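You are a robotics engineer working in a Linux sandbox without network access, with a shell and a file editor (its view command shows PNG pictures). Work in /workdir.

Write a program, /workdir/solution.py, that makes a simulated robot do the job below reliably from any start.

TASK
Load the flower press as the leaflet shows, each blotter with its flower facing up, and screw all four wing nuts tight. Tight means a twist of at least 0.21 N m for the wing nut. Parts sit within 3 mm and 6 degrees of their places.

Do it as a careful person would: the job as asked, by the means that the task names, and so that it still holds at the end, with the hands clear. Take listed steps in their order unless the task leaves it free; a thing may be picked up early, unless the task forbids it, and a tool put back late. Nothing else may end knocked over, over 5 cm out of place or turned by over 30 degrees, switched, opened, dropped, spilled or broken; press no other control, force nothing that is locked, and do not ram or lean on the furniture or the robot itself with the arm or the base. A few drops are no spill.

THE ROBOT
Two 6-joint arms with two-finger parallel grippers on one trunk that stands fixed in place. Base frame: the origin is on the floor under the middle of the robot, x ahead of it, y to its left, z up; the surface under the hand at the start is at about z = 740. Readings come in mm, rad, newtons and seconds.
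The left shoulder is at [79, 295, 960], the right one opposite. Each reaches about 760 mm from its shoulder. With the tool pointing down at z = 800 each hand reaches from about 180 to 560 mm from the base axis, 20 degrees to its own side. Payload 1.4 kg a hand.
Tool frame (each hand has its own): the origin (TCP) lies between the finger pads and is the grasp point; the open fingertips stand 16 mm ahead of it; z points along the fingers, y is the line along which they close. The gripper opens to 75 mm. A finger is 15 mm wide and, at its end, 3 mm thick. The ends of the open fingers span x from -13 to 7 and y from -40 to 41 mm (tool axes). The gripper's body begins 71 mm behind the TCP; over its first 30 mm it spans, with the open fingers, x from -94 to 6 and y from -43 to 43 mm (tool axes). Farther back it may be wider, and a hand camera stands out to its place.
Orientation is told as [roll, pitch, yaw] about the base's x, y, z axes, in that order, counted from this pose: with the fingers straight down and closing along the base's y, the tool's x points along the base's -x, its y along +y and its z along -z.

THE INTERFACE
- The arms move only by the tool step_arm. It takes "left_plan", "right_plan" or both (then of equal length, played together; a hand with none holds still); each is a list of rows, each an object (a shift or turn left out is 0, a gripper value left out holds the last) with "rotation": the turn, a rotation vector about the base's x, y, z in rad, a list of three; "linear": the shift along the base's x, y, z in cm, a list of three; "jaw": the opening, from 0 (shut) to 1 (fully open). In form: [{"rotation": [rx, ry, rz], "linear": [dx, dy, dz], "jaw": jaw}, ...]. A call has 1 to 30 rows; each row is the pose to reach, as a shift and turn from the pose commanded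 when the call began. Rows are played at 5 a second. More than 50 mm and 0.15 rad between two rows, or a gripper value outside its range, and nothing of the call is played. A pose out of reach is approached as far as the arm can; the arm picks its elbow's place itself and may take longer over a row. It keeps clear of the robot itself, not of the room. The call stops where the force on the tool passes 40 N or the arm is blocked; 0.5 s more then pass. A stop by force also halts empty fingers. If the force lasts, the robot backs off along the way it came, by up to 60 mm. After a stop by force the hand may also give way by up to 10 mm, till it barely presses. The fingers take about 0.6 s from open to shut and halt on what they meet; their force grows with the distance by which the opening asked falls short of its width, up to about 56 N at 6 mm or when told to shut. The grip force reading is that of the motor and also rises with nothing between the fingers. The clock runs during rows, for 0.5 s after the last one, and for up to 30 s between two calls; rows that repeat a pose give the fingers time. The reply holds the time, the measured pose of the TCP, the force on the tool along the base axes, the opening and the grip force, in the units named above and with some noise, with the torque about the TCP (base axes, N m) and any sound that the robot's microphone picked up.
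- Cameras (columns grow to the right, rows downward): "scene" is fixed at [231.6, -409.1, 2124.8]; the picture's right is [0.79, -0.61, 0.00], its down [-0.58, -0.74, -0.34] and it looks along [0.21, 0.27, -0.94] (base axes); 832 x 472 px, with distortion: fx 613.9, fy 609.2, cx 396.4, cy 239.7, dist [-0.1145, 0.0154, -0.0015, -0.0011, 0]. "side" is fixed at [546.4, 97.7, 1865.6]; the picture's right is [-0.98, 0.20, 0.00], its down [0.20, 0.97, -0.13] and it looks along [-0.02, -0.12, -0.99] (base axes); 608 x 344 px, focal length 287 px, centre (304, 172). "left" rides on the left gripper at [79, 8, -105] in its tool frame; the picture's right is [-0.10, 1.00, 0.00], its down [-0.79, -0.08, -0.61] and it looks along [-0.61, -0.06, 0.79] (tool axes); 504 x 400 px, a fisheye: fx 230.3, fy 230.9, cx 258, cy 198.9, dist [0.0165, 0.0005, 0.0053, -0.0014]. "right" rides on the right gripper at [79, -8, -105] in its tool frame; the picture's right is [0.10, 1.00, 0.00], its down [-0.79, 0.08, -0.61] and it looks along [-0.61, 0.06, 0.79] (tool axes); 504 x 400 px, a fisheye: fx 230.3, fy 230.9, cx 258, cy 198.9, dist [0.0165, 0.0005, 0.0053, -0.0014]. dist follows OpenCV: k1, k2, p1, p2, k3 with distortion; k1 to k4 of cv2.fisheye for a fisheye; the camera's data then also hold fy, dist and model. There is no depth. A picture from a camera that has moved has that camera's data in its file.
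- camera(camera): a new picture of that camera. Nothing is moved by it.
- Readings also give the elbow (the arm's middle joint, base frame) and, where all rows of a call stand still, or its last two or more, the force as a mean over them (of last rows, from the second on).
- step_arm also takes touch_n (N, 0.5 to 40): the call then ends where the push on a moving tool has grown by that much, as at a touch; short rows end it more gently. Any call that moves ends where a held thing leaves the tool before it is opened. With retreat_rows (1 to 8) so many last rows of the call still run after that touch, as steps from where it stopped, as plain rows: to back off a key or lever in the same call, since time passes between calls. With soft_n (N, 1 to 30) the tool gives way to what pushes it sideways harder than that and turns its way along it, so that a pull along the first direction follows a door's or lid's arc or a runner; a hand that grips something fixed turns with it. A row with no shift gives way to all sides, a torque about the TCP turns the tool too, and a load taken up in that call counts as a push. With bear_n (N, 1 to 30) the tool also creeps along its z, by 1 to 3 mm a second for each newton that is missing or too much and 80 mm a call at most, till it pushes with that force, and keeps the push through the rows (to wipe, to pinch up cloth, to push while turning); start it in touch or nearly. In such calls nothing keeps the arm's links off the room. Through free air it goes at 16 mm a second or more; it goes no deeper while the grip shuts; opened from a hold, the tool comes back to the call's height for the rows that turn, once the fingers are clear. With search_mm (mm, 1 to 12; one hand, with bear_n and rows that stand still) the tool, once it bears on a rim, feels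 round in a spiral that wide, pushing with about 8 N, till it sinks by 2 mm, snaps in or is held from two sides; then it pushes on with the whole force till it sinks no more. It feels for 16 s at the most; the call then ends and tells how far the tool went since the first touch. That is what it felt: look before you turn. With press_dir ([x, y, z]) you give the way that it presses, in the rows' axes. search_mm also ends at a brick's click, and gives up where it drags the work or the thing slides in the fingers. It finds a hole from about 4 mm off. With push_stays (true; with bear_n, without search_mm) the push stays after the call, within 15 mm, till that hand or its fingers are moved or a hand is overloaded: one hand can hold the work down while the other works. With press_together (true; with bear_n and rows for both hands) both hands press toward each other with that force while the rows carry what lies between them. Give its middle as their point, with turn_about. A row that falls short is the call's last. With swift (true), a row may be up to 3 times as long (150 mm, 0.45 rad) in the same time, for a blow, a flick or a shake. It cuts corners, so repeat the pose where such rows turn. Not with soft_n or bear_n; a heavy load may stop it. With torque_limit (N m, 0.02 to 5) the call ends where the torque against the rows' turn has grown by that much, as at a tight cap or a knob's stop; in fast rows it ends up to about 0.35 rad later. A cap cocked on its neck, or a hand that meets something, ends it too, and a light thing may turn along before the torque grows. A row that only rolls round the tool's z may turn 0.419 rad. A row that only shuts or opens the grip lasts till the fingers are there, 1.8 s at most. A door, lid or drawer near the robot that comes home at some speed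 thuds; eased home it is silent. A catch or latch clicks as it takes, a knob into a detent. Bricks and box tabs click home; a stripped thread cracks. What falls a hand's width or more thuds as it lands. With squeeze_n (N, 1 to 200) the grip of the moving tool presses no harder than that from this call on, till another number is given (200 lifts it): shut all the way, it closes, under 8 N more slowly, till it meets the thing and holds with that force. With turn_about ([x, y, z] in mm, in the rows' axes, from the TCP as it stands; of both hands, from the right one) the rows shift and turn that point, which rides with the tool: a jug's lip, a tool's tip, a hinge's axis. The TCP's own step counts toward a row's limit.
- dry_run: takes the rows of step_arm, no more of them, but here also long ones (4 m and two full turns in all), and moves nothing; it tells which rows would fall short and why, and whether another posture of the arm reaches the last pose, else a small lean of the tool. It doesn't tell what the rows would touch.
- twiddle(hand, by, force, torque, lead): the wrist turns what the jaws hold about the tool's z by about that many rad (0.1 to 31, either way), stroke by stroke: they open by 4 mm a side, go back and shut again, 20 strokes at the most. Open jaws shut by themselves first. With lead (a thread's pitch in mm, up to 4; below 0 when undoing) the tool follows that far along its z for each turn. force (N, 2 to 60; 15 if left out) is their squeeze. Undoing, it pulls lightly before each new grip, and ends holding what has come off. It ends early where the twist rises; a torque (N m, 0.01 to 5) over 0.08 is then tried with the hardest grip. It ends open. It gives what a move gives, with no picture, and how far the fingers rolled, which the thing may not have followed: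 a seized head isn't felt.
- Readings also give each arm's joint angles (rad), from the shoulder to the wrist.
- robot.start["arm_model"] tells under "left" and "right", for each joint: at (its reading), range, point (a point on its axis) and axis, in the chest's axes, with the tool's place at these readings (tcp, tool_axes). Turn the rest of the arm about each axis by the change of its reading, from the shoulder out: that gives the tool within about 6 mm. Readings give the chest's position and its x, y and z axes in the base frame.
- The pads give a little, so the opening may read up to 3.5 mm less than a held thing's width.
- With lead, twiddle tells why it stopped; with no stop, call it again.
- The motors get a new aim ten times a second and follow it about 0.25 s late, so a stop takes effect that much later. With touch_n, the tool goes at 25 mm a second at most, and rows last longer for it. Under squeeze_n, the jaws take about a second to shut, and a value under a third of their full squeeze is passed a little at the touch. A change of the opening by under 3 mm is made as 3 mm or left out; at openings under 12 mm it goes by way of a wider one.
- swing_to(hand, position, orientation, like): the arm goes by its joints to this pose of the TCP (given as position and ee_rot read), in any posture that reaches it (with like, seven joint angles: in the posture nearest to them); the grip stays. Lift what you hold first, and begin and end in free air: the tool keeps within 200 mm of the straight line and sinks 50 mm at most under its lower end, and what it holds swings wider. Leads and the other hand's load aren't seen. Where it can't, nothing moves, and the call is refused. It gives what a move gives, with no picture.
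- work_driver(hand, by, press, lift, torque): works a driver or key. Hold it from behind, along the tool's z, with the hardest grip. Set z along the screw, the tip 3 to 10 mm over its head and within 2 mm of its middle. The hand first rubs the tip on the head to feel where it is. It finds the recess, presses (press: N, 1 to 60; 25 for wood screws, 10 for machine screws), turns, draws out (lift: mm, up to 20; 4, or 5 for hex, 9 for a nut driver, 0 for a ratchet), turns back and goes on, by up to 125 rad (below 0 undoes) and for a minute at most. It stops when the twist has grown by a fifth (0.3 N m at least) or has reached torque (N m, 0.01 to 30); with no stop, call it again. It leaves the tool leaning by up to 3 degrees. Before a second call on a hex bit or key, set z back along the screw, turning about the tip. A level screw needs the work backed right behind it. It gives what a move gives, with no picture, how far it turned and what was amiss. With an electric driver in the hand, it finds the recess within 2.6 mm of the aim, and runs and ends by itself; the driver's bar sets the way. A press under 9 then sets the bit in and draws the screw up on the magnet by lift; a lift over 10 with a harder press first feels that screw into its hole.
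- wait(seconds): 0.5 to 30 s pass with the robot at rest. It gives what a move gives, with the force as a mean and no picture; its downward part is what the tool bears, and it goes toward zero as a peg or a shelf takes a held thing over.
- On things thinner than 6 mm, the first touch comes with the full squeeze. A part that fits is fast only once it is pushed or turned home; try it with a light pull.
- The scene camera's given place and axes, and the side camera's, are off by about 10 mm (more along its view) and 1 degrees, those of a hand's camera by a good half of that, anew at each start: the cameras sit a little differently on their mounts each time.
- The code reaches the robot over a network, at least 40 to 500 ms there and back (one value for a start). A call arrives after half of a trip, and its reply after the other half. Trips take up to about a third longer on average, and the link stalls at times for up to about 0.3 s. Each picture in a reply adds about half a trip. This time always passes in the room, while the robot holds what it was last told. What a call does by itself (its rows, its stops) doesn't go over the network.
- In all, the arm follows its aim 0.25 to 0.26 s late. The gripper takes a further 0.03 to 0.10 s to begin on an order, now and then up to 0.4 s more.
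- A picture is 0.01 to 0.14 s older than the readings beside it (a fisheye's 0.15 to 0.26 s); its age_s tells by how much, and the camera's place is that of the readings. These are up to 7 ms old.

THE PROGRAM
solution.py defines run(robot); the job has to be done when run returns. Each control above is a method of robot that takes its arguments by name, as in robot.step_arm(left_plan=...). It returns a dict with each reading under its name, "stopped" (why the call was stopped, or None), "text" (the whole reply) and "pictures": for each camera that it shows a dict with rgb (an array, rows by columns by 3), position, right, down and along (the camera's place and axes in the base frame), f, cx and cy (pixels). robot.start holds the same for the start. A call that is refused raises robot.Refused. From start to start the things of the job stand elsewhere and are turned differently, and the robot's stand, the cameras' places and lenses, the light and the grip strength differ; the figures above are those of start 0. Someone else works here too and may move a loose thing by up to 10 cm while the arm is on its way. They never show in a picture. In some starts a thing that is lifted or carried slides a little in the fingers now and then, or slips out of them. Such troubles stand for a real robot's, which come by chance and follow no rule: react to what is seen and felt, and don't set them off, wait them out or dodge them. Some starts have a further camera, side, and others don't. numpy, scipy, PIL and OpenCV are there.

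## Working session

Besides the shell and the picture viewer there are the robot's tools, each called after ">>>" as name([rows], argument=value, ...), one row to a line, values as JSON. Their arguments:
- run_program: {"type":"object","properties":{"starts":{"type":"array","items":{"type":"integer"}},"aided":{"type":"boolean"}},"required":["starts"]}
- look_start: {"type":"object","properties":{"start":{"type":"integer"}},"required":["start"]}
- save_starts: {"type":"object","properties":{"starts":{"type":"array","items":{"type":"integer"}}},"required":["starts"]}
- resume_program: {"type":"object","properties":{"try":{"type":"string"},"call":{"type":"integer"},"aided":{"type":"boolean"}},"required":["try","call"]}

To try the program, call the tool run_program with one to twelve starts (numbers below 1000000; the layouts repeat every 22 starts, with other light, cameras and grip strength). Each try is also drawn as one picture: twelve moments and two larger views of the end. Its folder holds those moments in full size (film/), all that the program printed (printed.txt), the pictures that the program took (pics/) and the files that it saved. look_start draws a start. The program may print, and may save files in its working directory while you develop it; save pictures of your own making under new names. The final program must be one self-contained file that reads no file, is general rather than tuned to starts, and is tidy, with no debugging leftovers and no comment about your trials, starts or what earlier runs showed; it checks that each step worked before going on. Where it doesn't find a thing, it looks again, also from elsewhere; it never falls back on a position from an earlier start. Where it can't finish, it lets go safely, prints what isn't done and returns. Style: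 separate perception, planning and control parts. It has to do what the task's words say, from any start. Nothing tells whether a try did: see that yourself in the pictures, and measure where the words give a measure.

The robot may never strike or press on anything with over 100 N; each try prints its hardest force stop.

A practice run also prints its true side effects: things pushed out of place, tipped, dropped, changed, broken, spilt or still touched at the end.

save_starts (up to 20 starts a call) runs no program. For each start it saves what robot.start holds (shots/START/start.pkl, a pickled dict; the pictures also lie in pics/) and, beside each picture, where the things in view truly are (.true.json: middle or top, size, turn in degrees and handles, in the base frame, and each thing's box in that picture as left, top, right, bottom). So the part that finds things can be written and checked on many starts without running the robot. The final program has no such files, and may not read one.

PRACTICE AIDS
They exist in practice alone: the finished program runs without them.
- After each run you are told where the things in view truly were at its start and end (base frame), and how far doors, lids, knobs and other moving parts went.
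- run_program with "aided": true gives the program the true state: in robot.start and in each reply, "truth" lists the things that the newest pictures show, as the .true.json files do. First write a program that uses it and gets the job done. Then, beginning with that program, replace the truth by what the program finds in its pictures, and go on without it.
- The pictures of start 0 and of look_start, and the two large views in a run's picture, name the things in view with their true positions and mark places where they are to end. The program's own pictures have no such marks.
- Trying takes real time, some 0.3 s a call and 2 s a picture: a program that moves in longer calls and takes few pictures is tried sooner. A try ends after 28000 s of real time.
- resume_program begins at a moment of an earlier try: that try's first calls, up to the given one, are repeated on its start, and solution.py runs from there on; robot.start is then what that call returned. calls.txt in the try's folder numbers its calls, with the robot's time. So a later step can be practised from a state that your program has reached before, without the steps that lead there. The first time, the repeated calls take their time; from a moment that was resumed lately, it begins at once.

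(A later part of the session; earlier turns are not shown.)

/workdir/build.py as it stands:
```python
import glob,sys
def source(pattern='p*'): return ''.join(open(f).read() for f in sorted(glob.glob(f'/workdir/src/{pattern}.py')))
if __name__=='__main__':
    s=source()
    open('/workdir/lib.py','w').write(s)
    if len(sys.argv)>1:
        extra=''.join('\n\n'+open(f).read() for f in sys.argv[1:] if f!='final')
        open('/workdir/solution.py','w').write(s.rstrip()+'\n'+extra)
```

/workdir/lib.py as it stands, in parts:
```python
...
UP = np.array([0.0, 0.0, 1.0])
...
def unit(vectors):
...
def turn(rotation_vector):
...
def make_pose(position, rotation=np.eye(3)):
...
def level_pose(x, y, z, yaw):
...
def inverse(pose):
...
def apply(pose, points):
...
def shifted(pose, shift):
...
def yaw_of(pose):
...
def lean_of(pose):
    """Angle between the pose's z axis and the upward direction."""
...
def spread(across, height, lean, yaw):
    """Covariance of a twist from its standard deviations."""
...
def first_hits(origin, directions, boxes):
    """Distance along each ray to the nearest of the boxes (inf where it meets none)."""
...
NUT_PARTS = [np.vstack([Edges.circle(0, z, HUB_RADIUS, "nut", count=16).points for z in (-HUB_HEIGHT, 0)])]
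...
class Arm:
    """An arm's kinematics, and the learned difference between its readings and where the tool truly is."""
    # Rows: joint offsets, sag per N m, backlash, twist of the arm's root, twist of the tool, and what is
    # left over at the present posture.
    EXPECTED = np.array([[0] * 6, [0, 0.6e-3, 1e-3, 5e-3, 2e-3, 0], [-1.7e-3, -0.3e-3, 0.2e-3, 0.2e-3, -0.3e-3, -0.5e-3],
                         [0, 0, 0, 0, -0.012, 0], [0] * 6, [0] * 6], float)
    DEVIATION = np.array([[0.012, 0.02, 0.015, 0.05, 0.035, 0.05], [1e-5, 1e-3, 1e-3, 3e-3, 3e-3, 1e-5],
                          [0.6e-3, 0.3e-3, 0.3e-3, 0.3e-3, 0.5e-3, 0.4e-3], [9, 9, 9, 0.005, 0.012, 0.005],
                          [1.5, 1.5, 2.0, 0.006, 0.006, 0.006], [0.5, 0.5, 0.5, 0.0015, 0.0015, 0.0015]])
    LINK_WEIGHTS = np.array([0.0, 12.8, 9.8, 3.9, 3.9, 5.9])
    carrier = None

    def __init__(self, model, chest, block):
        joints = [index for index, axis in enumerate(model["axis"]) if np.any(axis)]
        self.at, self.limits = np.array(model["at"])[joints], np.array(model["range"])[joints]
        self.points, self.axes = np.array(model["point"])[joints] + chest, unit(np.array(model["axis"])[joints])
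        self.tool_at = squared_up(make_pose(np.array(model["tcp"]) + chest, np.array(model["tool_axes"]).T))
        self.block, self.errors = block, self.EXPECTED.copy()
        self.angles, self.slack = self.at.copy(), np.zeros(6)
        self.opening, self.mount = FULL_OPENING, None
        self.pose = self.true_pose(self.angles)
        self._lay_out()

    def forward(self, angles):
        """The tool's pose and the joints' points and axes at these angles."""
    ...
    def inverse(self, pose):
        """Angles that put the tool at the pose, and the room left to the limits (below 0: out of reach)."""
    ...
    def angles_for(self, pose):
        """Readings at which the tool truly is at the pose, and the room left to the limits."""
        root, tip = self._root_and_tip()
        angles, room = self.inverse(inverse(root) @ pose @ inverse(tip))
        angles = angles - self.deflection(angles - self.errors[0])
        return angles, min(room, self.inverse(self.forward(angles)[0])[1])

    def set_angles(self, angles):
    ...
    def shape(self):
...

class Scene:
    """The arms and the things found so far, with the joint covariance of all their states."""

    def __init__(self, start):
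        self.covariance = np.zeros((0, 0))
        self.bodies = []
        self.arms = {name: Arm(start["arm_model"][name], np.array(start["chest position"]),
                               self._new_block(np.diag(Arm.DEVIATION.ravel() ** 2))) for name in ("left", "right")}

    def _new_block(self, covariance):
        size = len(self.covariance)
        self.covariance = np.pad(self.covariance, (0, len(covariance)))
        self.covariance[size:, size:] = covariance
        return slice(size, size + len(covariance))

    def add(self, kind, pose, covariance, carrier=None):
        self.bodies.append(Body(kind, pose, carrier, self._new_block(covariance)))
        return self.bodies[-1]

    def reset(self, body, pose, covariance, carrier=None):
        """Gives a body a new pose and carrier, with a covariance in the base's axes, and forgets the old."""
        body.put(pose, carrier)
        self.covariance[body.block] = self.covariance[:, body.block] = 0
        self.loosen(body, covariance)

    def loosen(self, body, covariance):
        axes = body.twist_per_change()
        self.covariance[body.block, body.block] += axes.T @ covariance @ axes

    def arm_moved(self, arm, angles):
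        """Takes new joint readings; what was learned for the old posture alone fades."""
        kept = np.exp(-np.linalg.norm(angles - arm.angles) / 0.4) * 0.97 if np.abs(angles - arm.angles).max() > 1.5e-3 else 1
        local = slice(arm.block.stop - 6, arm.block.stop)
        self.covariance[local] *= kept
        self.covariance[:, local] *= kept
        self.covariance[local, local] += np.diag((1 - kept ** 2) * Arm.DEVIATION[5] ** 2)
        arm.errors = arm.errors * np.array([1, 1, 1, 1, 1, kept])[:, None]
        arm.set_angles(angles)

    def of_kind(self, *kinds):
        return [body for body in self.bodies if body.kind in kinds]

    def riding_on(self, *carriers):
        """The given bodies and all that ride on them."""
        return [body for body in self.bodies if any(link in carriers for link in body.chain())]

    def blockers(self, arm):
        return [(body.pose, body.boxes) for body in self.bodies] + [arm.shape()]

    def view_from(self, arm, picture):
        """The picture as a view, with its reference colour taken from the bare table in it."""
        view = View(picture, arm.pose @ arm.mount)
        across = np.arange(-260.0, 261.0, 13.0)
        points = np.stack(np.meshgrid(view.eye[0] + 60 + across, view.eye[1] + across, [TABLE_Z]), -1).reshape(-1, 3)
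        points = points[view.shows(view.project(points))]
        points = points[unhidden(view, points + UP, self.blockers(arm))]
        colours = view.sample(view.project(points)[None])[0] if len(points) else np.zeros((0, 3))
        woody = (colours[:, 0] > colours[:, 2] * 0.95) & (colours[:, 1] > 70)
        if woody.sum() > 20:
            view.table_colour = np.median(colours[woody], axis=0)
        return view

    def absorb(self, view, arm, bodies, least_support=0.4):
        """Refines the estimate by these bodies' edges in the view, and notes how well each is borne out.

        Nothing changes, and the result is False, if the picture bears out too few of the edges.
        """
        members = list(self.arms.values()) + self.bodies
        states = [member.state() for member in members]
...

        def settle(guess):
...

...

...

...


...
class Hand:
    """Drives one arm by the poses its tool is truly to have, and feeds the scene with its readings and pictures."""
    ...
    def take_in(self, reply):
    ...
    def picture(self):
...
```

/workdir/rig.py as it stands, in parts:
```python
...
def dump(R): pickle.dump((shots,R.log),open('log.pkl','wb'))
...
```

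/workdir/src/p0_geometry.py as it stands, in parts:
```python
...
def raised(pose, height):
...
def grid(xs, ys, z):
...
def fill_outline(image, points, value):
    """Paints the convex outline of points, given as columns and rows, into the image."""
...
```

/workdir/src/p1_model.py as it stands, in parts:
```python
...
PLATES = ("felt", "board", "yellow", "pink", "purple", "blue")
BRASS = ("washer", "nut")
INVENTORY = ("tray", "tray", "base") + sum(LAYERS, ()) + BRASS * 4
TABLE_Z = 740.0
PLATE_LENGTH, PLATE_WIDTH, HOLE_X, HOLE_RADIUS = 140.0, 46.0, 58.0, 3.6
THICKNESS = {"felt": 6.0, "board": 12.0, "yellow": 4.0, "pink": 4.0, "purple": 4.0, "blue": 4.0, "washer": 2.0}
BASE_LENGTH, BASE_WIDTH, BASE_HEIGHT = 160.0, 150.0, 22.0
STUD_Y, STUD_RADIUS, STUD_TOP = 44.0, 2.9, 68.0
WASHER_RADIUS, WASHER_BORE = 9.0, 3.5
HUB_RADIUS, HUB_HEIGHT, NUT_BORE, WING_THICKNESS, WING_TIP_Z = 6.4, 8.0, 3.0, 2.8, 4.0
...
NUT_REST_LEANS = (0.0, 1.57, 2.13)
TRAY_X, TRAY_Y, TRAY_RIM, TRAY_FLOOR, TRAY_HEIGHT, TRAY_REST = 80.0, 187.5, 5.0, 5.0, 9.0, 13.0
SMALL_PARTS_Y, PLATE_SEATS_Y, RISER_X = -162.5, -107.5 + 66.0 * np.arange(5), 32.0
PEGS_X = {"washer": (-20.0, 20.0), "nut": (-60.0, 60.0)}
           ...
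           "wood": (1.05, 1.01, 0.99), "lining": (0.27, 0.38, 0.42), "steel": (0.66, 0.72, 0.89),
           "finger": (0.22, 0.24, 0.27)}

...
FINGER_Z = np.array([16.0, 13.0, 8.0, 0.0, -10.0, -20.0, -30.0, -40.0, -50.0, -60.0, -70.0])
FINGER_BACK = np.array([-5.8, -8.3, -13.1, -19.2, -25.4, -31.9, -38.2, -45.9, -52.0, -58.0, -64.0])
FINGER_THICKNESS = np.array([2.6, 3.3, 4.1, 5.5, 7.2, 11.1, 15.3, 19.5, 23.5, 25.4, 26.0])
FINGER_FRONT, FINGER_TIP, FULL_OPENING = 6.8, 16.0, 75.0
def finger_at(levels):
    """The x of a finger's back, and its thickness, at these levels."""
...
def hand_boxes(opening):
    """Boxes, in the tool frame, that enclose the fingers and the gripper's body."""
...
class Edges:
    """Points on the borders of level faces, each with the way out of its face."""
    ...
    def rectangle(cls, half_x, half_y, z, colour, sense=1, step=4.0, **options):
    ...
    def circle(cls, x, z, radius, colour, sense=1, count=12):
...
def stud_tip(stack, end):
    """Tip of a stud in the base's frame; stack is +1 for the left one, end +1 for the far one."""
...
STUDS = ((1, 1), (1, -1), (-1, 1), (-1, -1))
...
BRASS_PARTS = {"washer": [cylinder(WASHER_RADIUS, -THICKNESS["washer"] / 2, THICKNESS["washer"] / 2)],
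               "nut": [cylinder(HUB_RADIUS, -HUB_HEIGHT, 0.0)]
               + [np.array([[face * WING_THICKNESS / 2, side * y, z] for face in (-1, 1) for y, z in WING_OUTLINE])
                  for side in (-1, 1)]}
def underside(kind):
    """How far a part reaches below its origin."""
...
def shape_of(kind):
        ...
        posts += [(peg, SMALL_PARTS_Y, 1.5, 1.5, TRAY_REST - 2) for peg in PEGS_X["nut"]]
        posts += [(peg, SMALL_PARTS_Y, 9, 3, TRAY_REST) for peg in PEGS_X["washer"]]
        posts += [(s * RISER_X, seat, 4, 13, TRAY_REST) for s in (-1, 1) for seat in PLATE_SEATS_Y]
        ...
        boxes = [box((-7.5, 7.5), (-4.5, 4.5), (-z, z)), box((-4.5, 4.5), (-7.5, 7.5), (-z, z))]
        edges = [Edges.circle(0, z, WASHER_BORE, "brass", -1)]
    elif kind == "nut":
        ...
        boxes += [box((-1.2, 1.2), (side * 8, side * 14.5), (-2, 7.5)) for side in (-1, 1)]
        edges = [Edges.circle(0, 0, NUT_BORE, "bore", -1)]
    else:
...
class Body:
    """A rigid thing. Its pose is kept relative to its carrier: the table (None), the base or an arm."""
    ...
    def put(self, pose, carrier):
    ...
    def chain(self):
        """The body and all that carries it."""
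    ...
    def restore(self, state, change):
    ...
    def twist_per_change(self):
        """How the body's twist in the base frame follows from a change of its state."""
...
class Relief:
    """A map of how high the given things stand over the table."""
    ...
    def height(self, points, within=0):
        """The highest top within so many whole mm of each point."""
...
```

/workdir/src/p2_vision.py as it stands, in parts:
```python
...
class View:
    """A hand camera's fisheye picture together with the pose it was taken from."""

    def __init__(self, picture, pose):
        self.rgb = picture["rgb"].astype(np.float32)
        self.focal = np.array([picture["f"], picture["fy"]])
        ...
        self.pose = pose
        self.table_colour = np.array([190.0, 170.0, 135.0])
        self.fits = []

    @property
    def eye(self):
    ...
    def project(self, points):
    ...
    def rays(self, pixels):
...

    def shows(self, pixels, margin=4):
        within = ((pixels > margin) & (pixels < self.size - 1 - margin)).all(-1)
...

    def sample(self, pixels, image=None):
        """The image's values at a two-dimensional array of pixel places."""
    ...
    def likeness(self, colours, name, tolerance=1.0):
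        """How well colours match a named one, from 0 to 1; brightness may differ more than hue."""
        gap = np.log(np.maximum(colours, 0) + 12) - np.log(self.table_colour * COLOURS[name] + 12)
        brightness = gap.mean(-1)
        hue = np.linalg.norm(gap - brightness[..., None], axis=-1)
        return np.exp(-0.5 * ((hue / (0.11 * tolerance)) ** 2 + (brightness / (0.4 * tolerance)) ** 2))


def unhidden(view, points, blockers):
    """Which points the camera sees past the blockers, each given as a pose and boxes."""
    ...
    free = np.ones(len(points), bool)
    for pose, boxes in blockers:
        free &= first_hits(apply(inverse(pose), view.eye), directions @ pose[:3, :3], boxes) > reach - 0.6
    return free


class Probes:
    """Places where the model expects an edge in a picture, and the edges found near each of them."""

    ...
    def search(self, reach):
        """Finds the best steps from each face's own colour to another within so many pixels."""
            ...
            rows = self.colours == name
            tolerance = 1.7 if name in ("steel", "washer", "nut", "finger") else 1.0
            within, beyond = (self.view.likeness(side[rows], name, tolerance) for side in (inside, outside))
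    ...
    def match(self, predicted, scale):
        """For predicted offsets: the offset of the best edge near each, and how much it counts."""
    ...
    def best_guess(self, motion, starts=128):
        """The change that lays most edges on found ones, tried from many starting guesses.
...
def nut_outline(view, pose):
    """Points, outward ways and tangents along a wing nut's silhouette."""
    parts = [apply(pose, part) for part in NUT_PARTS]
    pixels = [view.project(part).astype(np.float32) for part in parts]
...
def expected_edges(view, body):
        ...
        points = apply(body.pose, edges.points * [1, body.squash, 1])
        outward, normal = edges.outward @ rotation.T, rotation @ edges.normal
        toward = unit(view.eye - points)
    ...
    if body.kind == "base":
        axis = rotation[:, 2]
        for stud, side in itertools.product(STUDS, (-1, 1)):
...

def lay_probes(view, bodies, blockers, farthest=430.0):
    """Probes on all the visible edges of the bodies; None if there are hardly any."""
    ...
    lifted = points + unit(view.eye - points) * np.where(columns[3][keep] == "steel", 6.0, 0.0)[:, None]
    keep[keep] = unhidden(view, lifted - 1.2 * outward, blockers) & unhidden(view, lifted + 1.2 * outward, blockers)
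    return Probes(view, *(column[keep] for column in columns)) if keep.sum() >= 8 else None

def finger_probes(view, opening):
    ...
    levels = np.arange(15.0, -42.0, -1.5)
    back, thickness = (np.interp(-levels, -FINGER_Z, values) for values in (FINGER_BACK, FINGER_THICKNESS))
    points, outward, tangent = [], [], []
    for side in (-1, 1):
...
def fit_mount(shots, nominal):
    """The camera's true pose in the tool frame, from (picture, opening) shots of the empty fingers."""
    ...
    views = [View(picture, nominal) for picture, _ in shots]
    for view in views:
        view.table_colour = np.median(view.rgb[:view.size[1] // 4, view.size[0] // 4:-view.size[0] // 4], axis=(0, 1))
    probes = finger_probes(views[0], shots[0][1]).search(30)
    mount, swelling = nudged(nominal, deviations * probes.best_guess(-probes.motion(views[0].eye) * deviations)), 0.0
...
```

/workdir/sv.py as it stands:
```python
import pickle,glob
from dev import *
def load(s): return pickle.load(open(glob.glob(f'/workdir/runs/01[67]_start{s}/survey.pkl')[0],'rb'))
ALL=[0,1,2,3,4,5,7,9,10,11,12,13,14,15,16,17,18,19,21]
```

View /workdir/v/a.png

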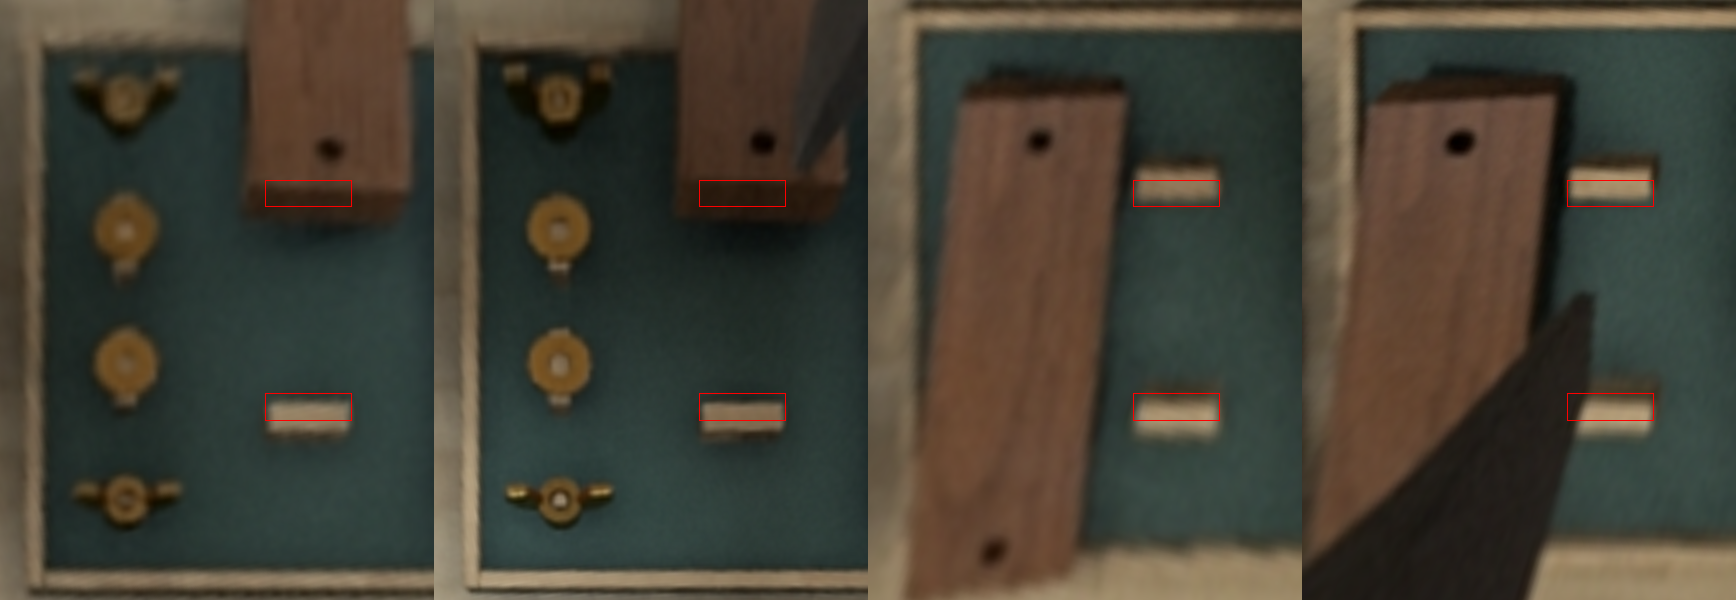

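```bash
cd /workdir; python - <<'E'
p='/workdir/src/p1_model.py'; s=open(p).read()
s=s.replace('66.0 * np.arange(5), 32.0','66.0 * np.arange(5), 35.0').replace('(peg, SMALL_PARTS_Y, 9, 3, TRAY_REST)','(peg, SMALL_PARTS_Y, 12, 3, TRAY_REST)')
s=s.replace('''           "finger": (0.22, 0.24, 0.27)}''','''           "brass": (0.72, 0.56, 0.30), "finger": (0.22, 0.24, 0.27)}''')
s=s.replace('''edges = [Edges.circle(0, z, WASHER_BORE, "brass", -1)]''','''edges = [Edges.circle(0, z, WASHER_RADIUS, "brass", count=32), Edges.circle(0, z, WASHER_BORE, "brass", -1)]''')
s=s.replace('''edges = [Edges.circle(0, 0, NUT_BORE, "bore", -1)]''','''edges = [Edges.circle(0, 0, HUB_RADIUS, "brass", count=20), Edges.circle(0, 0, NUT_BORE, "brass", -1)]''')
open(p,'w').write(s)

p='/workdir/src/p2_vision.py'; s=open(p).read()
s=s.replace('''    def __init__(self, picture, pose):
        self.rgb''','''    def __init__(self, picture, pose, table_colour=None):
        self.rgb''')
s=s.replace('''        self.table_colour = np.array([190.0, 170.0, 135.0])
        self.fits = []
''','''        width, height = self.size
        upper_middle = self.rgb[:height // 4, width // 4:-width // 4]
        self.table_colour = np.median(upper_middle, axis=(0, 1)) if table_colour is None else table_colour
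        self.blockers = []
''')
s=s.replace('''    def shows(self, pixels, margin=4):''','''    def on_level(self, points, z):
        """Where the lines of sight through the points meet the level z."""
        return self.eye + (points - self.eye) * ((z - self.eye[2]) / (points[..., 2:] - self.eye[2]))

    def shows(self, pixels, margin=4):''')
s=s.replace('''        """How well colours match a named one, from 0 to 1; brightness may differ more than hue."""
''','''        """How well colours match a named one, from 0 to 1; brightness may differ more than hue.

        A nut's faces range from bright to nearly black, so only their lack of blue tells them.
        """
        if name == "nut":
            red, green, blue = np.moveaxis(np.log(np.maximum(colours, 0) + 8) - np.log(self.table_colour + 8), -1, 0)
            return np.clip((green - blue - 0.17) / 0.2, 0, 1) * np.clip((0.5 - np.abs(red - green - 0.15)) / 0.15, 0, 1)
''')
s=s.replace('("steel", "washer", "nut", "finger")','("steel", "brass", "finger")')
s=s.replace('for part in NUT_PARTS]','for part in BRASS_PARTS["nut"]]')
s=s.replace('rotation @ edges.normal','rotation[:, 2]')
s=s.replace('''    back, thickness = (np.interp(-levels, -FINGER_Z, values) for values in (FINGER_BACK, FINGER_THICKNESS))
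''','''    back, thickness = finger_at(levels)
''')
s=s.replace('''    for view in views:
        view.table_colour = np.median(view.rgb[:view.size[1] // 4, view.size[0] // 4:-view.size[0] // 4], axis=(0, 1))
''','')
s=s.replace('''    for pose, boxes in blockers:
        free &=''','''    for pose, boxes in blockers:
        free &=''')
open(p,'w').write(s)

p='/workdir/src/p3_scene.py'; s=open(p).read()
a=s.index('class Scene:')
s=s[:a]+'''class Scene:
    """The arms and the kit's things, with the joint covariance of all their states."""

    def __init__(self, start):
        self.covariance = np.zeros((0, 0))
        self.arms = {name: Arm(start["arm_model"][name], np.array(start["chest position"]),
                               self._new_block(Arm.DEVIATION.ravel())) for name in ("left", "right")}
        self.inventory = [Body(kind, self._new_block(np.zeros(6))) for kind in INVENTORY]
        self.base = self.inventory[INVENTORY.index("base")]

    def _new_block(self, deviations):
        size = len(self.covariance)
        self.covariance = np.pad(self.covariance, (0, len(deviations)))
        self.covariance[size:, size:] = np.diag(deviations ** 2)
        return slice(size, size + len(deviations))

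    def known(self, *kinds):
        """The things whose place is known, of these kinds or of all."""
        return [body for body in self.inventory
                if all(link.found for link in body.chain()) and (body.kind in kinds or not kinds)]

    def missing(self, *kinds):
        return [body for body in self.inventory if not body.found and (body.kind in kinds or not kinds)]

    def loose(self, *kinds):
        """The known things that lie about, neither held nor part of the press."""
        return [body for body in self.known(*kinds) if body.carrier is None]

    def press(self):
        """The base and all that has been put on it."""
        return [body for body in self.inventory if self.base in body.chain()]

    def relief(self, *left_out):
        return Relief([body for body in self.known() if body not in left_out and not isinstance(body.carrier, Arm)])

    def reset(self, body, pose, deviations, carrier=None):
        """Gives a body a new pose and carrier, with deviations in the carrier's axes, and forgets the old."""
        body.put(pose, carrier)
        body.found, body.misses = True, 0
        self.covariance[body.block] = self.covariance[:, body.block] = 0
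        self.loosen(body, deviations)

    def loosen(self, body, deviations):
        self.covariance[body.block, body.block] += np.diag(np.square(deviations))

    def lose(self, body):
        body.put(body.pose, None)
        body.found, body.squash = False, 1.0

    def impose_height(self, body, point, height, deviation):
        """Takes in that a point of the body, given in its frame, is at this height."""
        place = apply(body.pose, point)
        row = np.zeros(len(self.covariance))
        row[body.block] = np.r_[UP, np.cross(place - body.position, UP)] @ body.twist_per_change()
        gain = self.covariance @ row / (row @ self.covariance @ row + deviation ** 2)
        for member in [*self.arms.values(), *self.inventory]:
            member.restore(member.state(), gain[member.block] * (height - place[2]))
        self.covariance -= np.outer(gain, row @ self.covariance)

    def arm_moved(self, arm, angles):
        """Takes new joint readings; what was learned for the old posture alone fades."""
        change = angles - arm.angles
        kept = 0.97 * np.exp(-np.linalg.norm(change) / 0.4) if np.abs(change).max() > 1.5e-3 else 1.0
        local = slice(arm.block.stop - 6, arm.block.stop)
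        self.covariance[local] *= kept
        self.covariance[:, local] *= kept
        self.covariance[local, local] += np.diag((1 - kept ** 2) * Arm.DEVIATION[5] ** 2)
        arm.errors = arm.errors * np.array([1, 1, 1, 1, 1, kept])[:, None]
        arm.set_angles(angles)

    def blockers(self):
        return [(body.pose, body.boxes) for body in self.known()] + [arm.shape() for arm in self.arms.values()]

    def view_from(self, arm, picture):
        """The picture as a view, with its reference colour taken from the bare table in it."""
        view = View(picture, arm.pose @ arm.mount, arm.table_colour)
        view.blockers = self.blockers()
        across = np.arange(-260.0, 261.0, 13.0)
        points = grid(view.eye[0] + 60 + across, view.eye[1] + across, TABLE_Z).reshape(-1, 3)
        points = points[view.shows(view.project(points)) & (points[:, 0] > 220) & (points[:, 0] < 650)]
        points = points[unhidden(view, points + UP, view.blockers)]
        if len(points):
            colours = view.sample(view.project(points)[None])[0]
            colours = colours[view.likeness(colours, "wood", 1.3) > 0.3]
            if len(colours) > 40:
                view.table_colour = arm.table_colour = np.median(colours, axis=0)
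        return view

    def absorb(self, view, arm, bodies, least_support=0.4):
        """Refines the estimate by these bodies' edges in the view, and notes how well each is borne out.

        Nothing changes, and the result is False, if the picture bears out too few of the edges.
        """
        members = [*self.arms.values(), *self.inventory]
        states = [member.state() for member in members]
        values, vectors = np.linalg.eigh(self.covariance)
        root = (vectors * np.sqrt(np.maximum(values, 0)))[:, values > 1e-14]
        size = root.shape[1]
        arm_twists = arm.twist_per_change()

        def settle(guess):
            change = root @ guess[:size]
            for member, state in zip(members, states):
                member.restore(state, change[member.block])
            view.pose, view.blockers = arm.pose @ arm.mount, self.blockers()

        def linearise():
            """The probes, and how they move with the unknowns and with each body's blur and shift in this picture."""
            probes = lay_probes(view, bodies)
            if probes is None:
                return None, None
            motion, flaws = np.zeros((len(probes.points), len(root))), np.zeros((len(probes.points), 3 * len(bodies)))
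            motion[:, arm.block] = -probes.motion(arm.position) @ arm_twists
            for index in np.unique(probes.owners):
                rows = probes.owners == index
                flaws[rows, 3 * index:3 * index + 3] = np.c_[np.full(rows.sum(), 0.4), 0.15 * probes.across[rows]]
                for link in bodies[index].chain():
                    twists = arm_twists if link is arm else link.twist_per_change()
                    motion[rows, link.block] += probes.motion(link.position)[rows] @ twists
            return probes, np.hstack([motion @ root, flaws])

        for body in bodies:
            body.seen = body.support = 0.0
        guess = np.zeros(size + 3 * len(bodies))
        settle(guess)
        probes, motion = linearise()
        if probes is None:
            return False
        doubt = np.percentile(np.linalg.norm(motion[:, :size], axis=1), 80)
        if doubt > 0.8:
            guess[:size] = probes.search(int(min(4 + 3 * doubt, 45))).best_guess(motion[:, :size])
        for scales in ((2.5, 1.8), (1.3, 1.0), (0.8, 0.7, 0.7)):
            settle(guess)
            probes, motion = linearise()
            if probes is None:
                settle(0 * guess)
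                return False
            probes.search(5)
            start = motion[:, :size] @ guess[:size]
            for scale in scales:
                targets, weights = probes.match(motion @ guess - start, scale)
                information = motion.T * weights @ motion + np.eye(len(guess))
                guess = np.linalg.solve(information, motion.T @ (weights * (targets + start)))

        weights = probes.match(motion @ guess - start, 1.5)[1]
        for index, body in enumerate(bodies):
            body.seen = probes.weight[probes.owners == index].sum()
            body.support = weights[probes.owners == index].sum() / max(body.seen, 1e-9)
        if weights.sum() < least_support * probes.weight.sum():
            settle(0 * guess)
            return False
        settle(guess)
        self.covariance = root @ np.linalg.inv(information)[:size, :size] @ root.T
        return True


'''
s=s.replace('''    carrier = None

    def __init__(self, model''','''    carrier, found = None, True

    def __init__(self, model''')
s=s.replace('self.opening, self.mount = FULL_OPENING, None','self.opening, self.mount, self.table_colour = FULL_OPENING, None, None')
s=s.replace('''        return angles, min(room, self.inverse(self.forward(angles)[0])[1])
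''','''        reading = self.forward(angles)[0]
        off_trunk = (apply(reading, self.wrist_in_tool)[0] - self.NEAREST_WRIST_X) / 200
        return angles, min(room, self.inverse(reading)[1], off_trunk)

    def room(self, *poses):
        return min(self.angles_for(pose)[1] for pose in poses)
''')
s=s.replace('''    carrier, found = None, True
''','''    NEAREST_WRIST_X = 232.0
    carrier, found = None, True
''')
open(p,'w').write(s)

p='/workdir/src/p2_vision.py'; s=open(p).read()
s=s.replace('def lay_probes(view, bodies, blockers, farthest=430.0):','def lay_probes(view, bodies, farthest=430.0):')
s=s.replace('''    keep[keep] = unhidden(view, lifted - 1.2 * outward, blockers) & unhidden(view, lifted + 1.2 * outward, blockers)
''','''    keep[keep] = view.unhidden(lifted - 1.2 * outward) & view.unhidden(lifted + 1.2 * outward)
''')
a=s.index('def unhidden'); b=s.index('class Probes')
s=s[:a].rstrip()+'''

    def unhidden(self, points):
        """Which points the camera sees past the blockers, each of which is a pose and boxes."""
        reach = np.linalg.norm(points - self.eye, axis=1)
        directions = (points - self.eye) / reach[:, None]
        free = np.ones(len(points), bool)
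        for pose, boxes in self.blockers:
            origin, local = apply(inverse(pose), self.eye), directions @ pose[:3, :3]
            hull = np.array([[boxes[:, 0].min(0), boxes[:, 1].max(0)]])
            near = free & (np.all((origin > hull[0, 0]) & (origin < hull[0, 1])) | (first_hits(origin, local, hull) < reach))
            free[near] = first_hits(origin, local[near], boxes) > reach[near] - 0.6
        return free


'''+s[b:]
open(p,'w').write(s)
p='/workdir/src/p3_scene.py'; s=open(p).read()
s=s.replace('unhidden(view, points + UP, view.blockers)','view.unhidden(points + UP)')
open(p,'w').write(s)
E
cat > src/p3b_finder.py <<'E'
# ======================================================================================
# Perception: finding the things whose place isn't known
# ======================================================================================

class Finder:
    """Brings views into the scene: follows the known things, drops those that are gone and finds missing ones."""

    CELL = 2.5
    LEAST_SEEN, LEAST_SUPPORT = 10.0, 0.3

    def __init__(self, scene):
        self.scene = scene

    def observe(self, view, arm, seek=()):
        """Takes in a view, and seeks the missing things of these kinds in it."""
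        scene = self.scene
        for body in scene.loose():
            scene.loosen(body, spread(0.3, 0, 0, 0.003) if body is scene.base else spread(0.1, 0, 0, 0.0005))
        bodies = scene.known()
        scene.absorb(view, arm, bodies)
        for body in bodies:
            if body.carrier is None and body.seen > self.LEAST_SEEN and np.linalg.norm(body.position - view.eye) < 300:
                body.misses = body.misses + 1 if body.support < 0.2 else 0
                if body.misses >= 2:
                    scene.lose(body)
        self.discover(view, arm, seek)

    def borne_out(self, body):
        """Whether the last view showed the body where it is thought to be."""
        return body.found and body.seen > self.LEAST_SEEN and body.support > self.LEAST_SUPPORT

    def discover(self, view, arm, kinds):
        for finders in ((self._find_trays, self._find_plates), (self._find_base,), (self._find_brass,)):
            new = [body for find in finders for body in find(view, arm, kinds)]
            if new:
                bodies = [body for body in self.scene.known() if any(link in new for link in body.chain())]
                fitted = self.scene.absorb(view, arm, bodies, self.LEAST_SUPPORT)
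                for body in new:
                    if not (fitted and self.borne_out(body)):
                        self.scene.lose(body)

    def _in_bounds(self, position):
        """Whether a loose thing can be there; behind the trays stands the leaflet with its pictures of them."""
        trays = self.scene.known("tray")
        places = np.abs([apply(inverse(tray.pose), position)[:2] for tray in trays]).reshape(-1, 2)
        if len(trays) < 2:
            return bool(np.any(np.all(places < [TRAY_X, TRAY_Y], axis=1)))
        return position[0] < max(tray.position[0] for tray in trays) + TRAY_X + 60 and places[:, 1].min() < TRAY_Y + 110

    def _open_to_view(self, view, arm, kinds):
        """An image that is 1 where the picture shows neither the hand nor a known thing of these kinds."""
        pixels = grid(np.arange(2.0, view.size[1], 4), np.arange(2.0, view.size[0], 4), 0)[..., 1::-1]
        directions = view.rays(pixels).reshape(-1, 3) @ arm.pose[:3, :3]
        free = np.isinf(first_hits(arm.mount[:3, 3], directions, hand_boxes(arm.opening))).reshape(pixels.shape[:2])
        image = cv2.resize((free & view.shows(pixels)).astype(np.float32), tuple(view.size), interpolation=cv2.INTER_NEAREST)
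        for body in self.scene.known(*kinds):
            for part in body.parts:
                outline = view.project(apply(body.pose, part))
                if np.ptp(outline, axis=0).max() < view.size[0]:
                    fill_outline(image, outline, 0)
        return cv2.erode(image, np.ones((5, 5)))

    def _placements(self, view, marks, yaws, least):
        """Scores and poses, best first, at which weighted marks cover high values of their images.

        Each mark is an image, points at one height in the thing's frame, and their weights.
        """
        xs, ys = view.eye[0] + np.arange(-120, 400, self.CELL), view.eye[1] + np.arange(-380, 380, self.CELL)
        scores = np.zeros((len(yaws), len(xs), len(ys)), np.float32)
        for image, points, weights in marks:
            flat = view.sample(view.project(grid(xs, ys, TABLE_Z + points[0, 2])), image)
            half = int(np.linalg.norm(points[:, :2], axis=1).max() / self.CELL) + 1
            for score, yaw in zip(scores, yaws):
                kernel = np.zeros((2 * half + 1,) * 2, np.float32)
                cells = np.round((points @ turn(UP * yaw).T)[:, :2] / self.CELL).astype(int) + half
                np.add.at(kernel, tuple(cells.T), weights)
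                score += cv2.filter2D(flat, -1, kernel, borderType=cv2.BORDER_CONSTANT)
        best, placements = scores.max(0), []
        while best.max() > least:
            i, j = np.unravel_index(best.argmax(), best.shape)
            placements.append((best[i, j], level_pose(xs[i], ys[j], TABLE_Z, yaws[scores[:, i, j].argmax()])))
            best[max(i - 16, 0):i + 17, max(j - 16, 0):j + 17] = 0
        return placements

    @staticmethod
    def _border_mark(image, edges, inward=4.0, outward=5.0):
        """A mark that rewards the image just inside the edges and penalises it just outside."""
        points = np.vstack([edges.points - inward * edges.outward, edges.points + outward * edges.outward])
        return image, points, np.repeat([1.0, -1.0], len(edges.points)) / len(edges.points)

    def _find_trays(self, view, arm, kinds):
        if "tray" not in kinds or not self.scene.missing("tray"):
            return []
        image = (view.likeness(view.rgb, "lining", 1.3) > 0.3) * self._open_to_view(view, arm, ["tray"])
        mark = self._border_mark(image, Edges.rectangle(TRAY_X, TRAY_Y, TRAY_HEIGHT, "lining"), 6.0, 8.0)
        placements = self._placements(view, [mark], np.arange(-0.3, 0.31, 0.025), 0.33)
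        if not placements:
            return []
        tray, pose = self.scene.missing("tray")[0], placements[0][1]
        self.scene.reset(tray, pose @ level_pose(0, 0, 0, np.pi * (pose[1, 3] < 0)), spread(15, 0, 0, 0.06))
        return [tray]

    def _plate_images(self, view):
        """For each kind of plate, where its colour fits the picture better than the other plates' and the table's."""
        names = PLATES + ("wood", "lining")
        likeness = np.array([view.likeness(view.rgb, name, 1.2) for name in names])
        return {name: ((likeness.argmax(0) == index) & (likeness[index] > 0.15)) for index, name in enumerate(names)}

    def _find_plates(self, view, arm, kinds):
        scene, new = self.scene, []
        wanted = [kind for kind in PLATES if kind in kinds and scene.missing(kind)]
        if not wanted or not scene.known("tray"):
            return []
        images = self._plate_images(view)
        tops = [TRAY_REST] + [BASE_HEIGHT + rise for rise in (8, 28, 46) if len(scene.press()) > 1 or scene.base.misses]
        for kind, top in itertools.product(wanted, tops):
            image = images[kind] * self._open_to_view(view, arm, [kind]) if scene.missing(kind) else np.zeros(1)
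            if image.sum() < 400:
                continue
            mark = self._border_mark(image, Edges.rectangle(PLATE_LENGTH / 2, PLATE_WIDTH / 2, top + THICKNESS[kind], kind))
            for _, pose in self._placements(view, [mark], np.arange(-1.56, 1.57, 0.06), 0.55):
                if scene.missing(kind) and self._in_bounds(pose[:3, 3]):
                    pose, deviations = self._at_rest(view, kind, raised(pose, top + underside(kind)))
                    if abs(pose[2, 3] - TABLE_Z - top - underside(kind)) < 16:
                        new.append(scene.missing(kind)[0])
                        scene.reset(new[-1], pose, deviations)
        return new

    def _at_rest(self, view, kind, pose):
        """A plate's or washer's pose, moved along the line of sight onto what bears it, and its deviations."""
        for tray in self.scene.known("tray"):
            seats = ([(x, SMALL_PARTS_Y) for x in PEGS_X[kind]] if kind in BRASS else [(0, y) for y in PLATE_SEATS_Y])
            seated = make_pose(view.on_level(pose[:3, 3], TABLE_Z + TRAY_REST + underside(kind)), pose[:3, :3])
            offset = np.abs(apply(inverse(tray.pose), seated[:3, 3])[:2] - seats)
            if np.any(np.all(offset < (20, 10) if kind in PLATES else offset < 4, axis=1)):
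                return seated, spread(3, 0.1, 0.001, 0.05 if kind in PLATES else 0)
        reach = np.array([PLATE_LENGTH / 2, PLATE_WIDTH / 2] if kind in PLATES else [7, 7])
        under = apply(pose, grid(*(np.arange(3 - half, half - 2, 1.5) for half in reach), 0))
        heights = self.scene.relief().height(under)
        level = np.ptp(heights) < 1
        position = view.on_level(pose[:3, 3], (heights.max() + np.percentile(heights, 90)) / 2 + underside(kind))
        loose = [4, 4, 4, 0.2, 0.08, 0.05] if kind in PLATES else spread(3, 2, 0.2, 0)
        return make_pose(position, pose[:3, :3]), spread(4, 0.2, 0.002, 0.05 * (kind in PLATES)) if level else np.array(loose)

    def _find_base(self, view, arm, kinds):
        """Finds the base by its outline, by what shows of its studs, and by the top plates on it."""
        scene, base = self.scene, self.scene.base
        if "base" not in kinds or base.found or len(scene.known("tray")) < 2:
            return []
        free = self._open_to_view(view, arm, ["tray"])
        logs = cv2.GaussianBlur(np.log(view.rgb + 12), (0, 0), 1.0)
        edginess = np.clip(np.linalg.norm(np.dstack(np.gradient(logs, axis=(0, 1))), axis=2) / 0.05, 0, 1) * free
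        outline = base.edges[0]
        marks = [(edginess, np.vstack([outline.points, outline.points - 9 * outline.outward]),
                  np.repeat([1.0, -1.0], len(outline.points)) / len(outline.points))]
        plates = [body for body in scene.press() if body.kind in PLATES]
        images = self._plate_images(view)
        for stack in (1, -1):
            for top in sorted((body for body in plates if body.local[1, 3] * stack > 0), key=lambda body: body.local[2, 3])[-1:]:
                edges = Edges(apply(top.local, top.edges[0].points), top.edges[0].outward @ top.local[:3, :3].T, top.kind)
                marks.append(self._border_mark(images[top.kind] * free, edges))
        if not plates:
            steel = (cv2.dilate((view.likeness(view.rgb, "steel", 1.2) > 0.4).astype(np.float32), np.ones((3, 3)))) * free
            for z in np.linspace(BASE_HEIGHT + 6, STUD_TOP - 4, 4):
                tips = np.array([stud_tip(*stud) for stud in STUDS]) + UP * (z - STUD_TOP)
                around = [tips + [0, side * 12, 0] for side in (-1, 1)]
                marks.append((steel, np.vstack([tips, *around]), np.repeat([1, -0.5, -0.5], 4) / 16))
        yaws = yaw_of(base.pose) + np.arange(-0.6, 0.61, 0.03)
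        for _, pose in self._placements(view, marks, yaws, 0.8)[:1]:
            if self._in_bounds(pose[:3, 3]):
                scene.reset(base, pose, spread(4, 0, 0, 0.04))
                return [base]
        return []

    def _find_brass(self, view, arm, kinds):
        scene, new = self.scene, []
        if not any(kind in kinds for kind in (body.kind for body in scene.missing(*BRASS))) or len(scene.known("tray")) < 2:
            return []
        brass = view.likeness(view.rgb, "nut") * self._open_to_view(view, arm, BRASS)
        blobs = cv2.morphologyEx((brass > 0.5).astype(np.uint8), cv2.MORPH_CLOSE, np.ones((3, 3)))
        _, _, statistics, centres = cv2.connectedComponentsWithStats(blobs)
        relief, spots = scene.relief(), []
        for area, centre in zip(statistics[1:, cv2.CC_STAT_AREA], centres[1:]):
            line = view.eye + view.rays(centre) * np.arange(40.0, 330.0)[:, None]
            landed = line[line[:, 2] < relief.height(line) + 6]
            if len(landed) and self._in_bounds(landed[0]):
                if 50 < area * (np.linalg.norm(landed[0] - view.eye) / view.focal[0]) ** 2 < 1200:
                    spots.append(landed[0])
        for spot in sorted(spots, key=lambda spot: np.linalg.norm(spot - view.eye)):
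            score, kind, pose, deviations = self.identify([(view, self.brass_evidence(view, arm))], spot, BRASS)
            if score > 0.45 and kind in kinds and scene.missing(kind):
                new.append(scene.missing(kind)[0])
                scene.reset(new[-1], pose, deviations)
        return new

    def brass_evidence(self, view, arm):
        """An image that is 1 on brass, -1 on other things, and 0 on the hand and on known brass."""
        view.blockers = self.scene.blockers()
        return (2 * view.likeness(view.rgb, "nut") - 0.8).astype(np.float32) * self._open_to_view(view, arm, BRASS)

    def identify(self, sightings, spot, kinds):
        """What lies near the spot and how, from views with their brass evidence: score, kind, pose, deviations."""
        cell, across = 0.8, np.arange(-40, 41) * 0.8
        pegs = [(kind, apply(tray.pose, [x, SMALL_PARTS_Y, TRAY_REST]))
                for tray in self.scene.known("tray") for kind in kinds for x in PEGS_X[kind]]
        ground = float(np.median(self.scene.relief().height(spot + grid(across[32:49], across[32:49], 0))))
        middle = np.r_[spot[:2], ground + 6]
        plane = middle + grid(across, across, 0)
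        patches = []
        for view, evidence in sightings:
            nearer = plane + 12 * unit(view.eye - plane)
            patches.append(view.sample(view.project(plane), evidence) * view.unhidden(nearer.reshape(-1, 3)).reshape(plane.shape[:2]))

        def overlap(kind, pose, slack):
            """The share of the thing's outline that is brass at its best shift, the brass it explains, and its pose."""
            sums, area = 0, 0
            for (view, _), patch in zip(sightings, patches):
                stencil = np.zeros(patch.shape, np.float32)
                for part in BRASS_PARTS[kind]:
                    fill_outline(stencil, (view.on_level(apply(pose, part), middle[2]) - plane[0, 0])[:, 1::-1] / cell, 1.0)
                padded = cv2.copyMakeBorder(patch.astype(np.float32), *[slack] * 4, cv2.BORDER_CONSTANT)
                sums, area = sums + cv2.matchTemplate(padded, stencil, cv2.TM_CCORR), area + stencil.sum()
            shift = (np.array(np.unravel_index(sums.argmax(), sums.shape)) - slack) * cell
            return sums.max(), sums.max() / max(area, 1), shifted(pose, np.r_[shift, 0])

        guesses = []
        for kind in kinds:
            yaws = np.arange(24) * np.pi / 12 if kind == "nut" else [0.0]
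            for lean, yaw in itertools.product(NUT_REST_LEANS if kind == "nut" else [0.0], yaws):
                if lean or yaw < np.pi:
                    rotation = turn(UP * yaw) @ turn([0, lean, 0])
                    lowest = (np.vstack(BRASS_PARTS[kind]) @ rotation[2]).min()
                    deviations = spread(2, 1.0, 0.15, 0.15 * (kind == "nut"))
                    guesses.append((kind, make_pose([*spot[:2], ground - lowest], rotation), 14, deviations, 1.0))
            for peg in (peg for owner, peg in pegs if owner == kind and np.linalg.norm(peg - spot) < 15):
                guesses += [(kind, level_pose(*(peg + UP * (kind == "washer")), yaw), 3,
                             spread(1.5, 0.1, 0.002, 0.15 * (kind == "nut")), 1.15) for yaw in yaws if yaw < np.pi]
        results = [overlap(*guess[:3]) for guess in guesses]
        best = int(np.argmax([result[0] * guess[4] for result, guess in zip(results, guesses)]))
        return results[best][1], guesses[best][0], results[best][2], guesses[best][3]


E
cat > dev.py <<'E'
import lib
from lib import *
import common as C, pickle
np.set_printoptions(precision=2,suppress=True,linewidth=200)
def draw(view,bodies,s=2.0):
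    im=cv2.resize(np.clip(view.rgb,0,255).astype(np.uint8)[...,::-1],None,fx=s,fy=s,interpolation=cv2.INTER_CUBIC)
    p=lay_probes(view,bodies)
    if p is not None:
        ws=p.search(5).match(np.zeros(len(p.points)),1.5)[1]
        for u,w in zip(p.pixels,ws/p.weight):
            cv2.circle(im,tuple((((u+.5)*s-.5)*8).round().astype(int).tolist()),7,(0,255,0) if w>0.4 else (0,200,255) if w>0.12 else (0,0,255),-1,cv2.LINE_AA,3)
    return im
def sheet(ims,n,name='v/a.png'):
    ims=list(ims)
    while len(ims)%n: ims.append(ims[0]*0)
    cv2.imwrite('/workdir/'+name,np.vstack([np.hstack(ims[i:i+n]) for i in range(0,len(ims),n)]))
def kind_of(t):
    n=t['name']
    for k in ('felt','board','yellow','pink','purple','blue','washer','nut','base'):
        if k in n: return k
def centre_of(b): return apply(b.pose,[0,0,34]) if b.kind=='base' else b.position
def versus(b,truth):
    T=[t for t in truth if kind_of(t)==b.kind]
    if not T: return None
    t=min(T,key=lambda t:np.linalg.norm(t['centre']-centre_of(b))); return t,centre_of(b)-t['centre']
E
cat > d5.py <<'E'
# offline test of the finder on the survey data
from sv import *
import time,sys,os
MF='mounts.pkl'; M=pickle.load(open(MF,'rb')) if os.path.exists(MF) else {}
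def go(s,verbose=False):
    S,D=load(s); sc=Scene(S); fd=Finder(sc)
    class Rb: start=S
    H={n:Hand(Rb,sc,n) for n in('left','right')}
    for n,h in H.items():
        shots=[(d['picture'],d['reply'][n+'_width']) for d in D if d['hand']==n and d['tag']=='cal']
        if (s,n) not in M: M[s,n]=fit_mount(shots,h.arm.mount); pickle.dump(M,open(MF,'wb'))
        h.arm.mount=M[s,n][0]
    V={n:[d for d in D if d['hand']==n and d['tag']=='survey'] for n in H}
    order=[V['left'][1],V['right'][1]]+[V[n][i] for i in (0,5,4,3,2,6) for n in H]
    truth=list({(t['name'],tuple(t['centre'])):t for d in D for t in d['truth']}.values()); log=[]; t0=time.time(); ims=[]
    for d in order:
        h=H[d['hand']]; h.take_in(d['reply']); v=sc.view_from(h.arm,d['picture']); before=set(sc.known())
        fd.observe(v,h.arm,INVENTORY); now=set(sc.known())
        log.append('+'+''.join(sorted(b.kind[0].upper() if b.kind in('base','tray') else b.kind[0] for b in now-before))+''.join('-'+b.kind for b in before-now))
        if verbose: ims.append(draw(v,sc.known(),1.0)); print(log[-1],v.table_colour,' '.join('%s%.2f'%(b.kind[:2],b.support) for b in sc.known() if b.seen>10))
    bad=[]
    for b in sc.known():
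        r=versus(b,truth)
        if r is None:
            if b.kind!='tray': bad.append((b.kind,'?',b.position.round()))
            continue
        t,e=r; dl=np.degrees(lean_of(b.pose))-t['tilt']
        if np.linalg.norm(e)>(3.5 if t['tilt']<3 else 5) or abs(dl)>12: bad.append((b.kind,e.round().astype(int).tolist(),'lean %.0f/%.0f'%(np.degrees(lean_of(b.pose)),t['tilt'])))
    print(s,' '.join(log),'| missing',[b.kind for b in sc.missing()],'bad',bad,'%.1fs'%((time.time()-t0)/14),flush=True)
    if verbose: sheet(ims[:12],4)
    return sc,H,fd,order
if __name__=='__main__':
    ss=[int(a) for a in sys.argv[1].split(',')] if len(sys.argv)>1 else ALL
    for s in ss: go(s,len(ss)==1)
E
export OMP_NUM_THREADS=1; python build.py; python d5.py 0
```

```text
+Tbffff [175.58 151.87 114.68] tr0.80 fe0.92 fe0.89 fe0.87 fe0.83 bo0.36
+BTbbppy [176.19 153.35 114.08] tr0.86 ba0.94 pi0.92 bl0.93 ye0.79 pu0.89 bo0.70
+n [193.22 170.02 131.92] tr0.83 ba0.76 fe0.97 fe0.98 fe0.91 bo0.03 nu0.63
+ [168.01 149.42 114.04] tr0.71 tr0.86 ba0.82 pi0.96 ye0.94 pu0.94 bo0.60
+ww [180.95 159.02 121.42] tr0.83 tr0.79 ba0.80 fe0.96 fe0.96 fe0.74 fe0.88 bo0.01 wa0.82 nu0.68 wa0.85
+ww [173.76 153.7  116.02] tr0.95 tr0.89 ba0.71 pi0.96 bl0.91 ye0.89 pu0.91 bo0.46 bo0.01 nu0.57 wa0.47 wa0.84 wa0.78
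+ [178.55 157.19 120.35] tr0.84 tr0.89 ba0.47 fe0.91 fe0.95 ye0.78 bo0.43 bo0.93 wa0.83 nu0.73 wa0.87
+ [188.11 165.93 125.48] tr0.89 tr0.96 ba0.54 pi0.91 fe0.93 ye0.92 bo0.57 bo0.96 nu0.60 wa0.83 wa0.84
+ [183.4  161.73 123.8 ] tr0.83 ba0.84 fe0.97 wa0.56 nu0.47
+ [174.6  153.56 115.07] tr0.84 ba0.81 pi0.85 ye0.87 wa0.55
+ [188.28 165.17 125.81] tr0.77 fe0.92 fe0.95 fe0.93
+ [189.13 165.2  124.14] tr0.80 pi0.86 ye0.82 pu0.91
+ [162.95 138.76 102.38] tr0.86 fe0.84 fe0.88 fe0.81 fe0.94 bo0.80 wa0.69 nu0.53 wa0.52
+ [150.08 127.99  93.05] tr0.84 ba0.83 pi0.76 bl0.93 ye0.63 pu0.88 bo0.59 wa0.80 wa0.75
0 +Tbffff +BTbbppy +n + +ww +ww + + + + + + + + | missing ['nut', 'nut', 'nut'] bad [('base', [-5, 1, 0], 'lean 0/0'), ('felt', [-5, 2, 0], 'lean 0/0'), ('felt', [-5, 2, 0], 'lean 0/0'), ('pink', [-4, 0, 0], 'lean 0/0'), ('blue', [-4, 1, 0], 'lean 0/0'), ('felt', [-5, 2, 0], 'lean 0/0'), ('felt', [-5, 1, 0], 'lean 0/0'), ('yellow', [-4, 0, 0], 'lean 0/0'), ('purple', [-4, 0, 0], 'lean 0/0'), ('board', [-10, 0, 0], 'lean 0/0'), ('board', [-5, 2, 0], 'lean 0/0'), ('washer', [-5, 2, 0], 'lean 0/0'), ('nut', [-4, 2, 0], 'lean 0/0'), ('washer', [-5, 2, 0], 'lean 0/0'), ('washer', [-4, 0, 0], 'lean 0/0'), ('washer', [-4, 0, 0], 'lean 0/0')] 0.6s
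```

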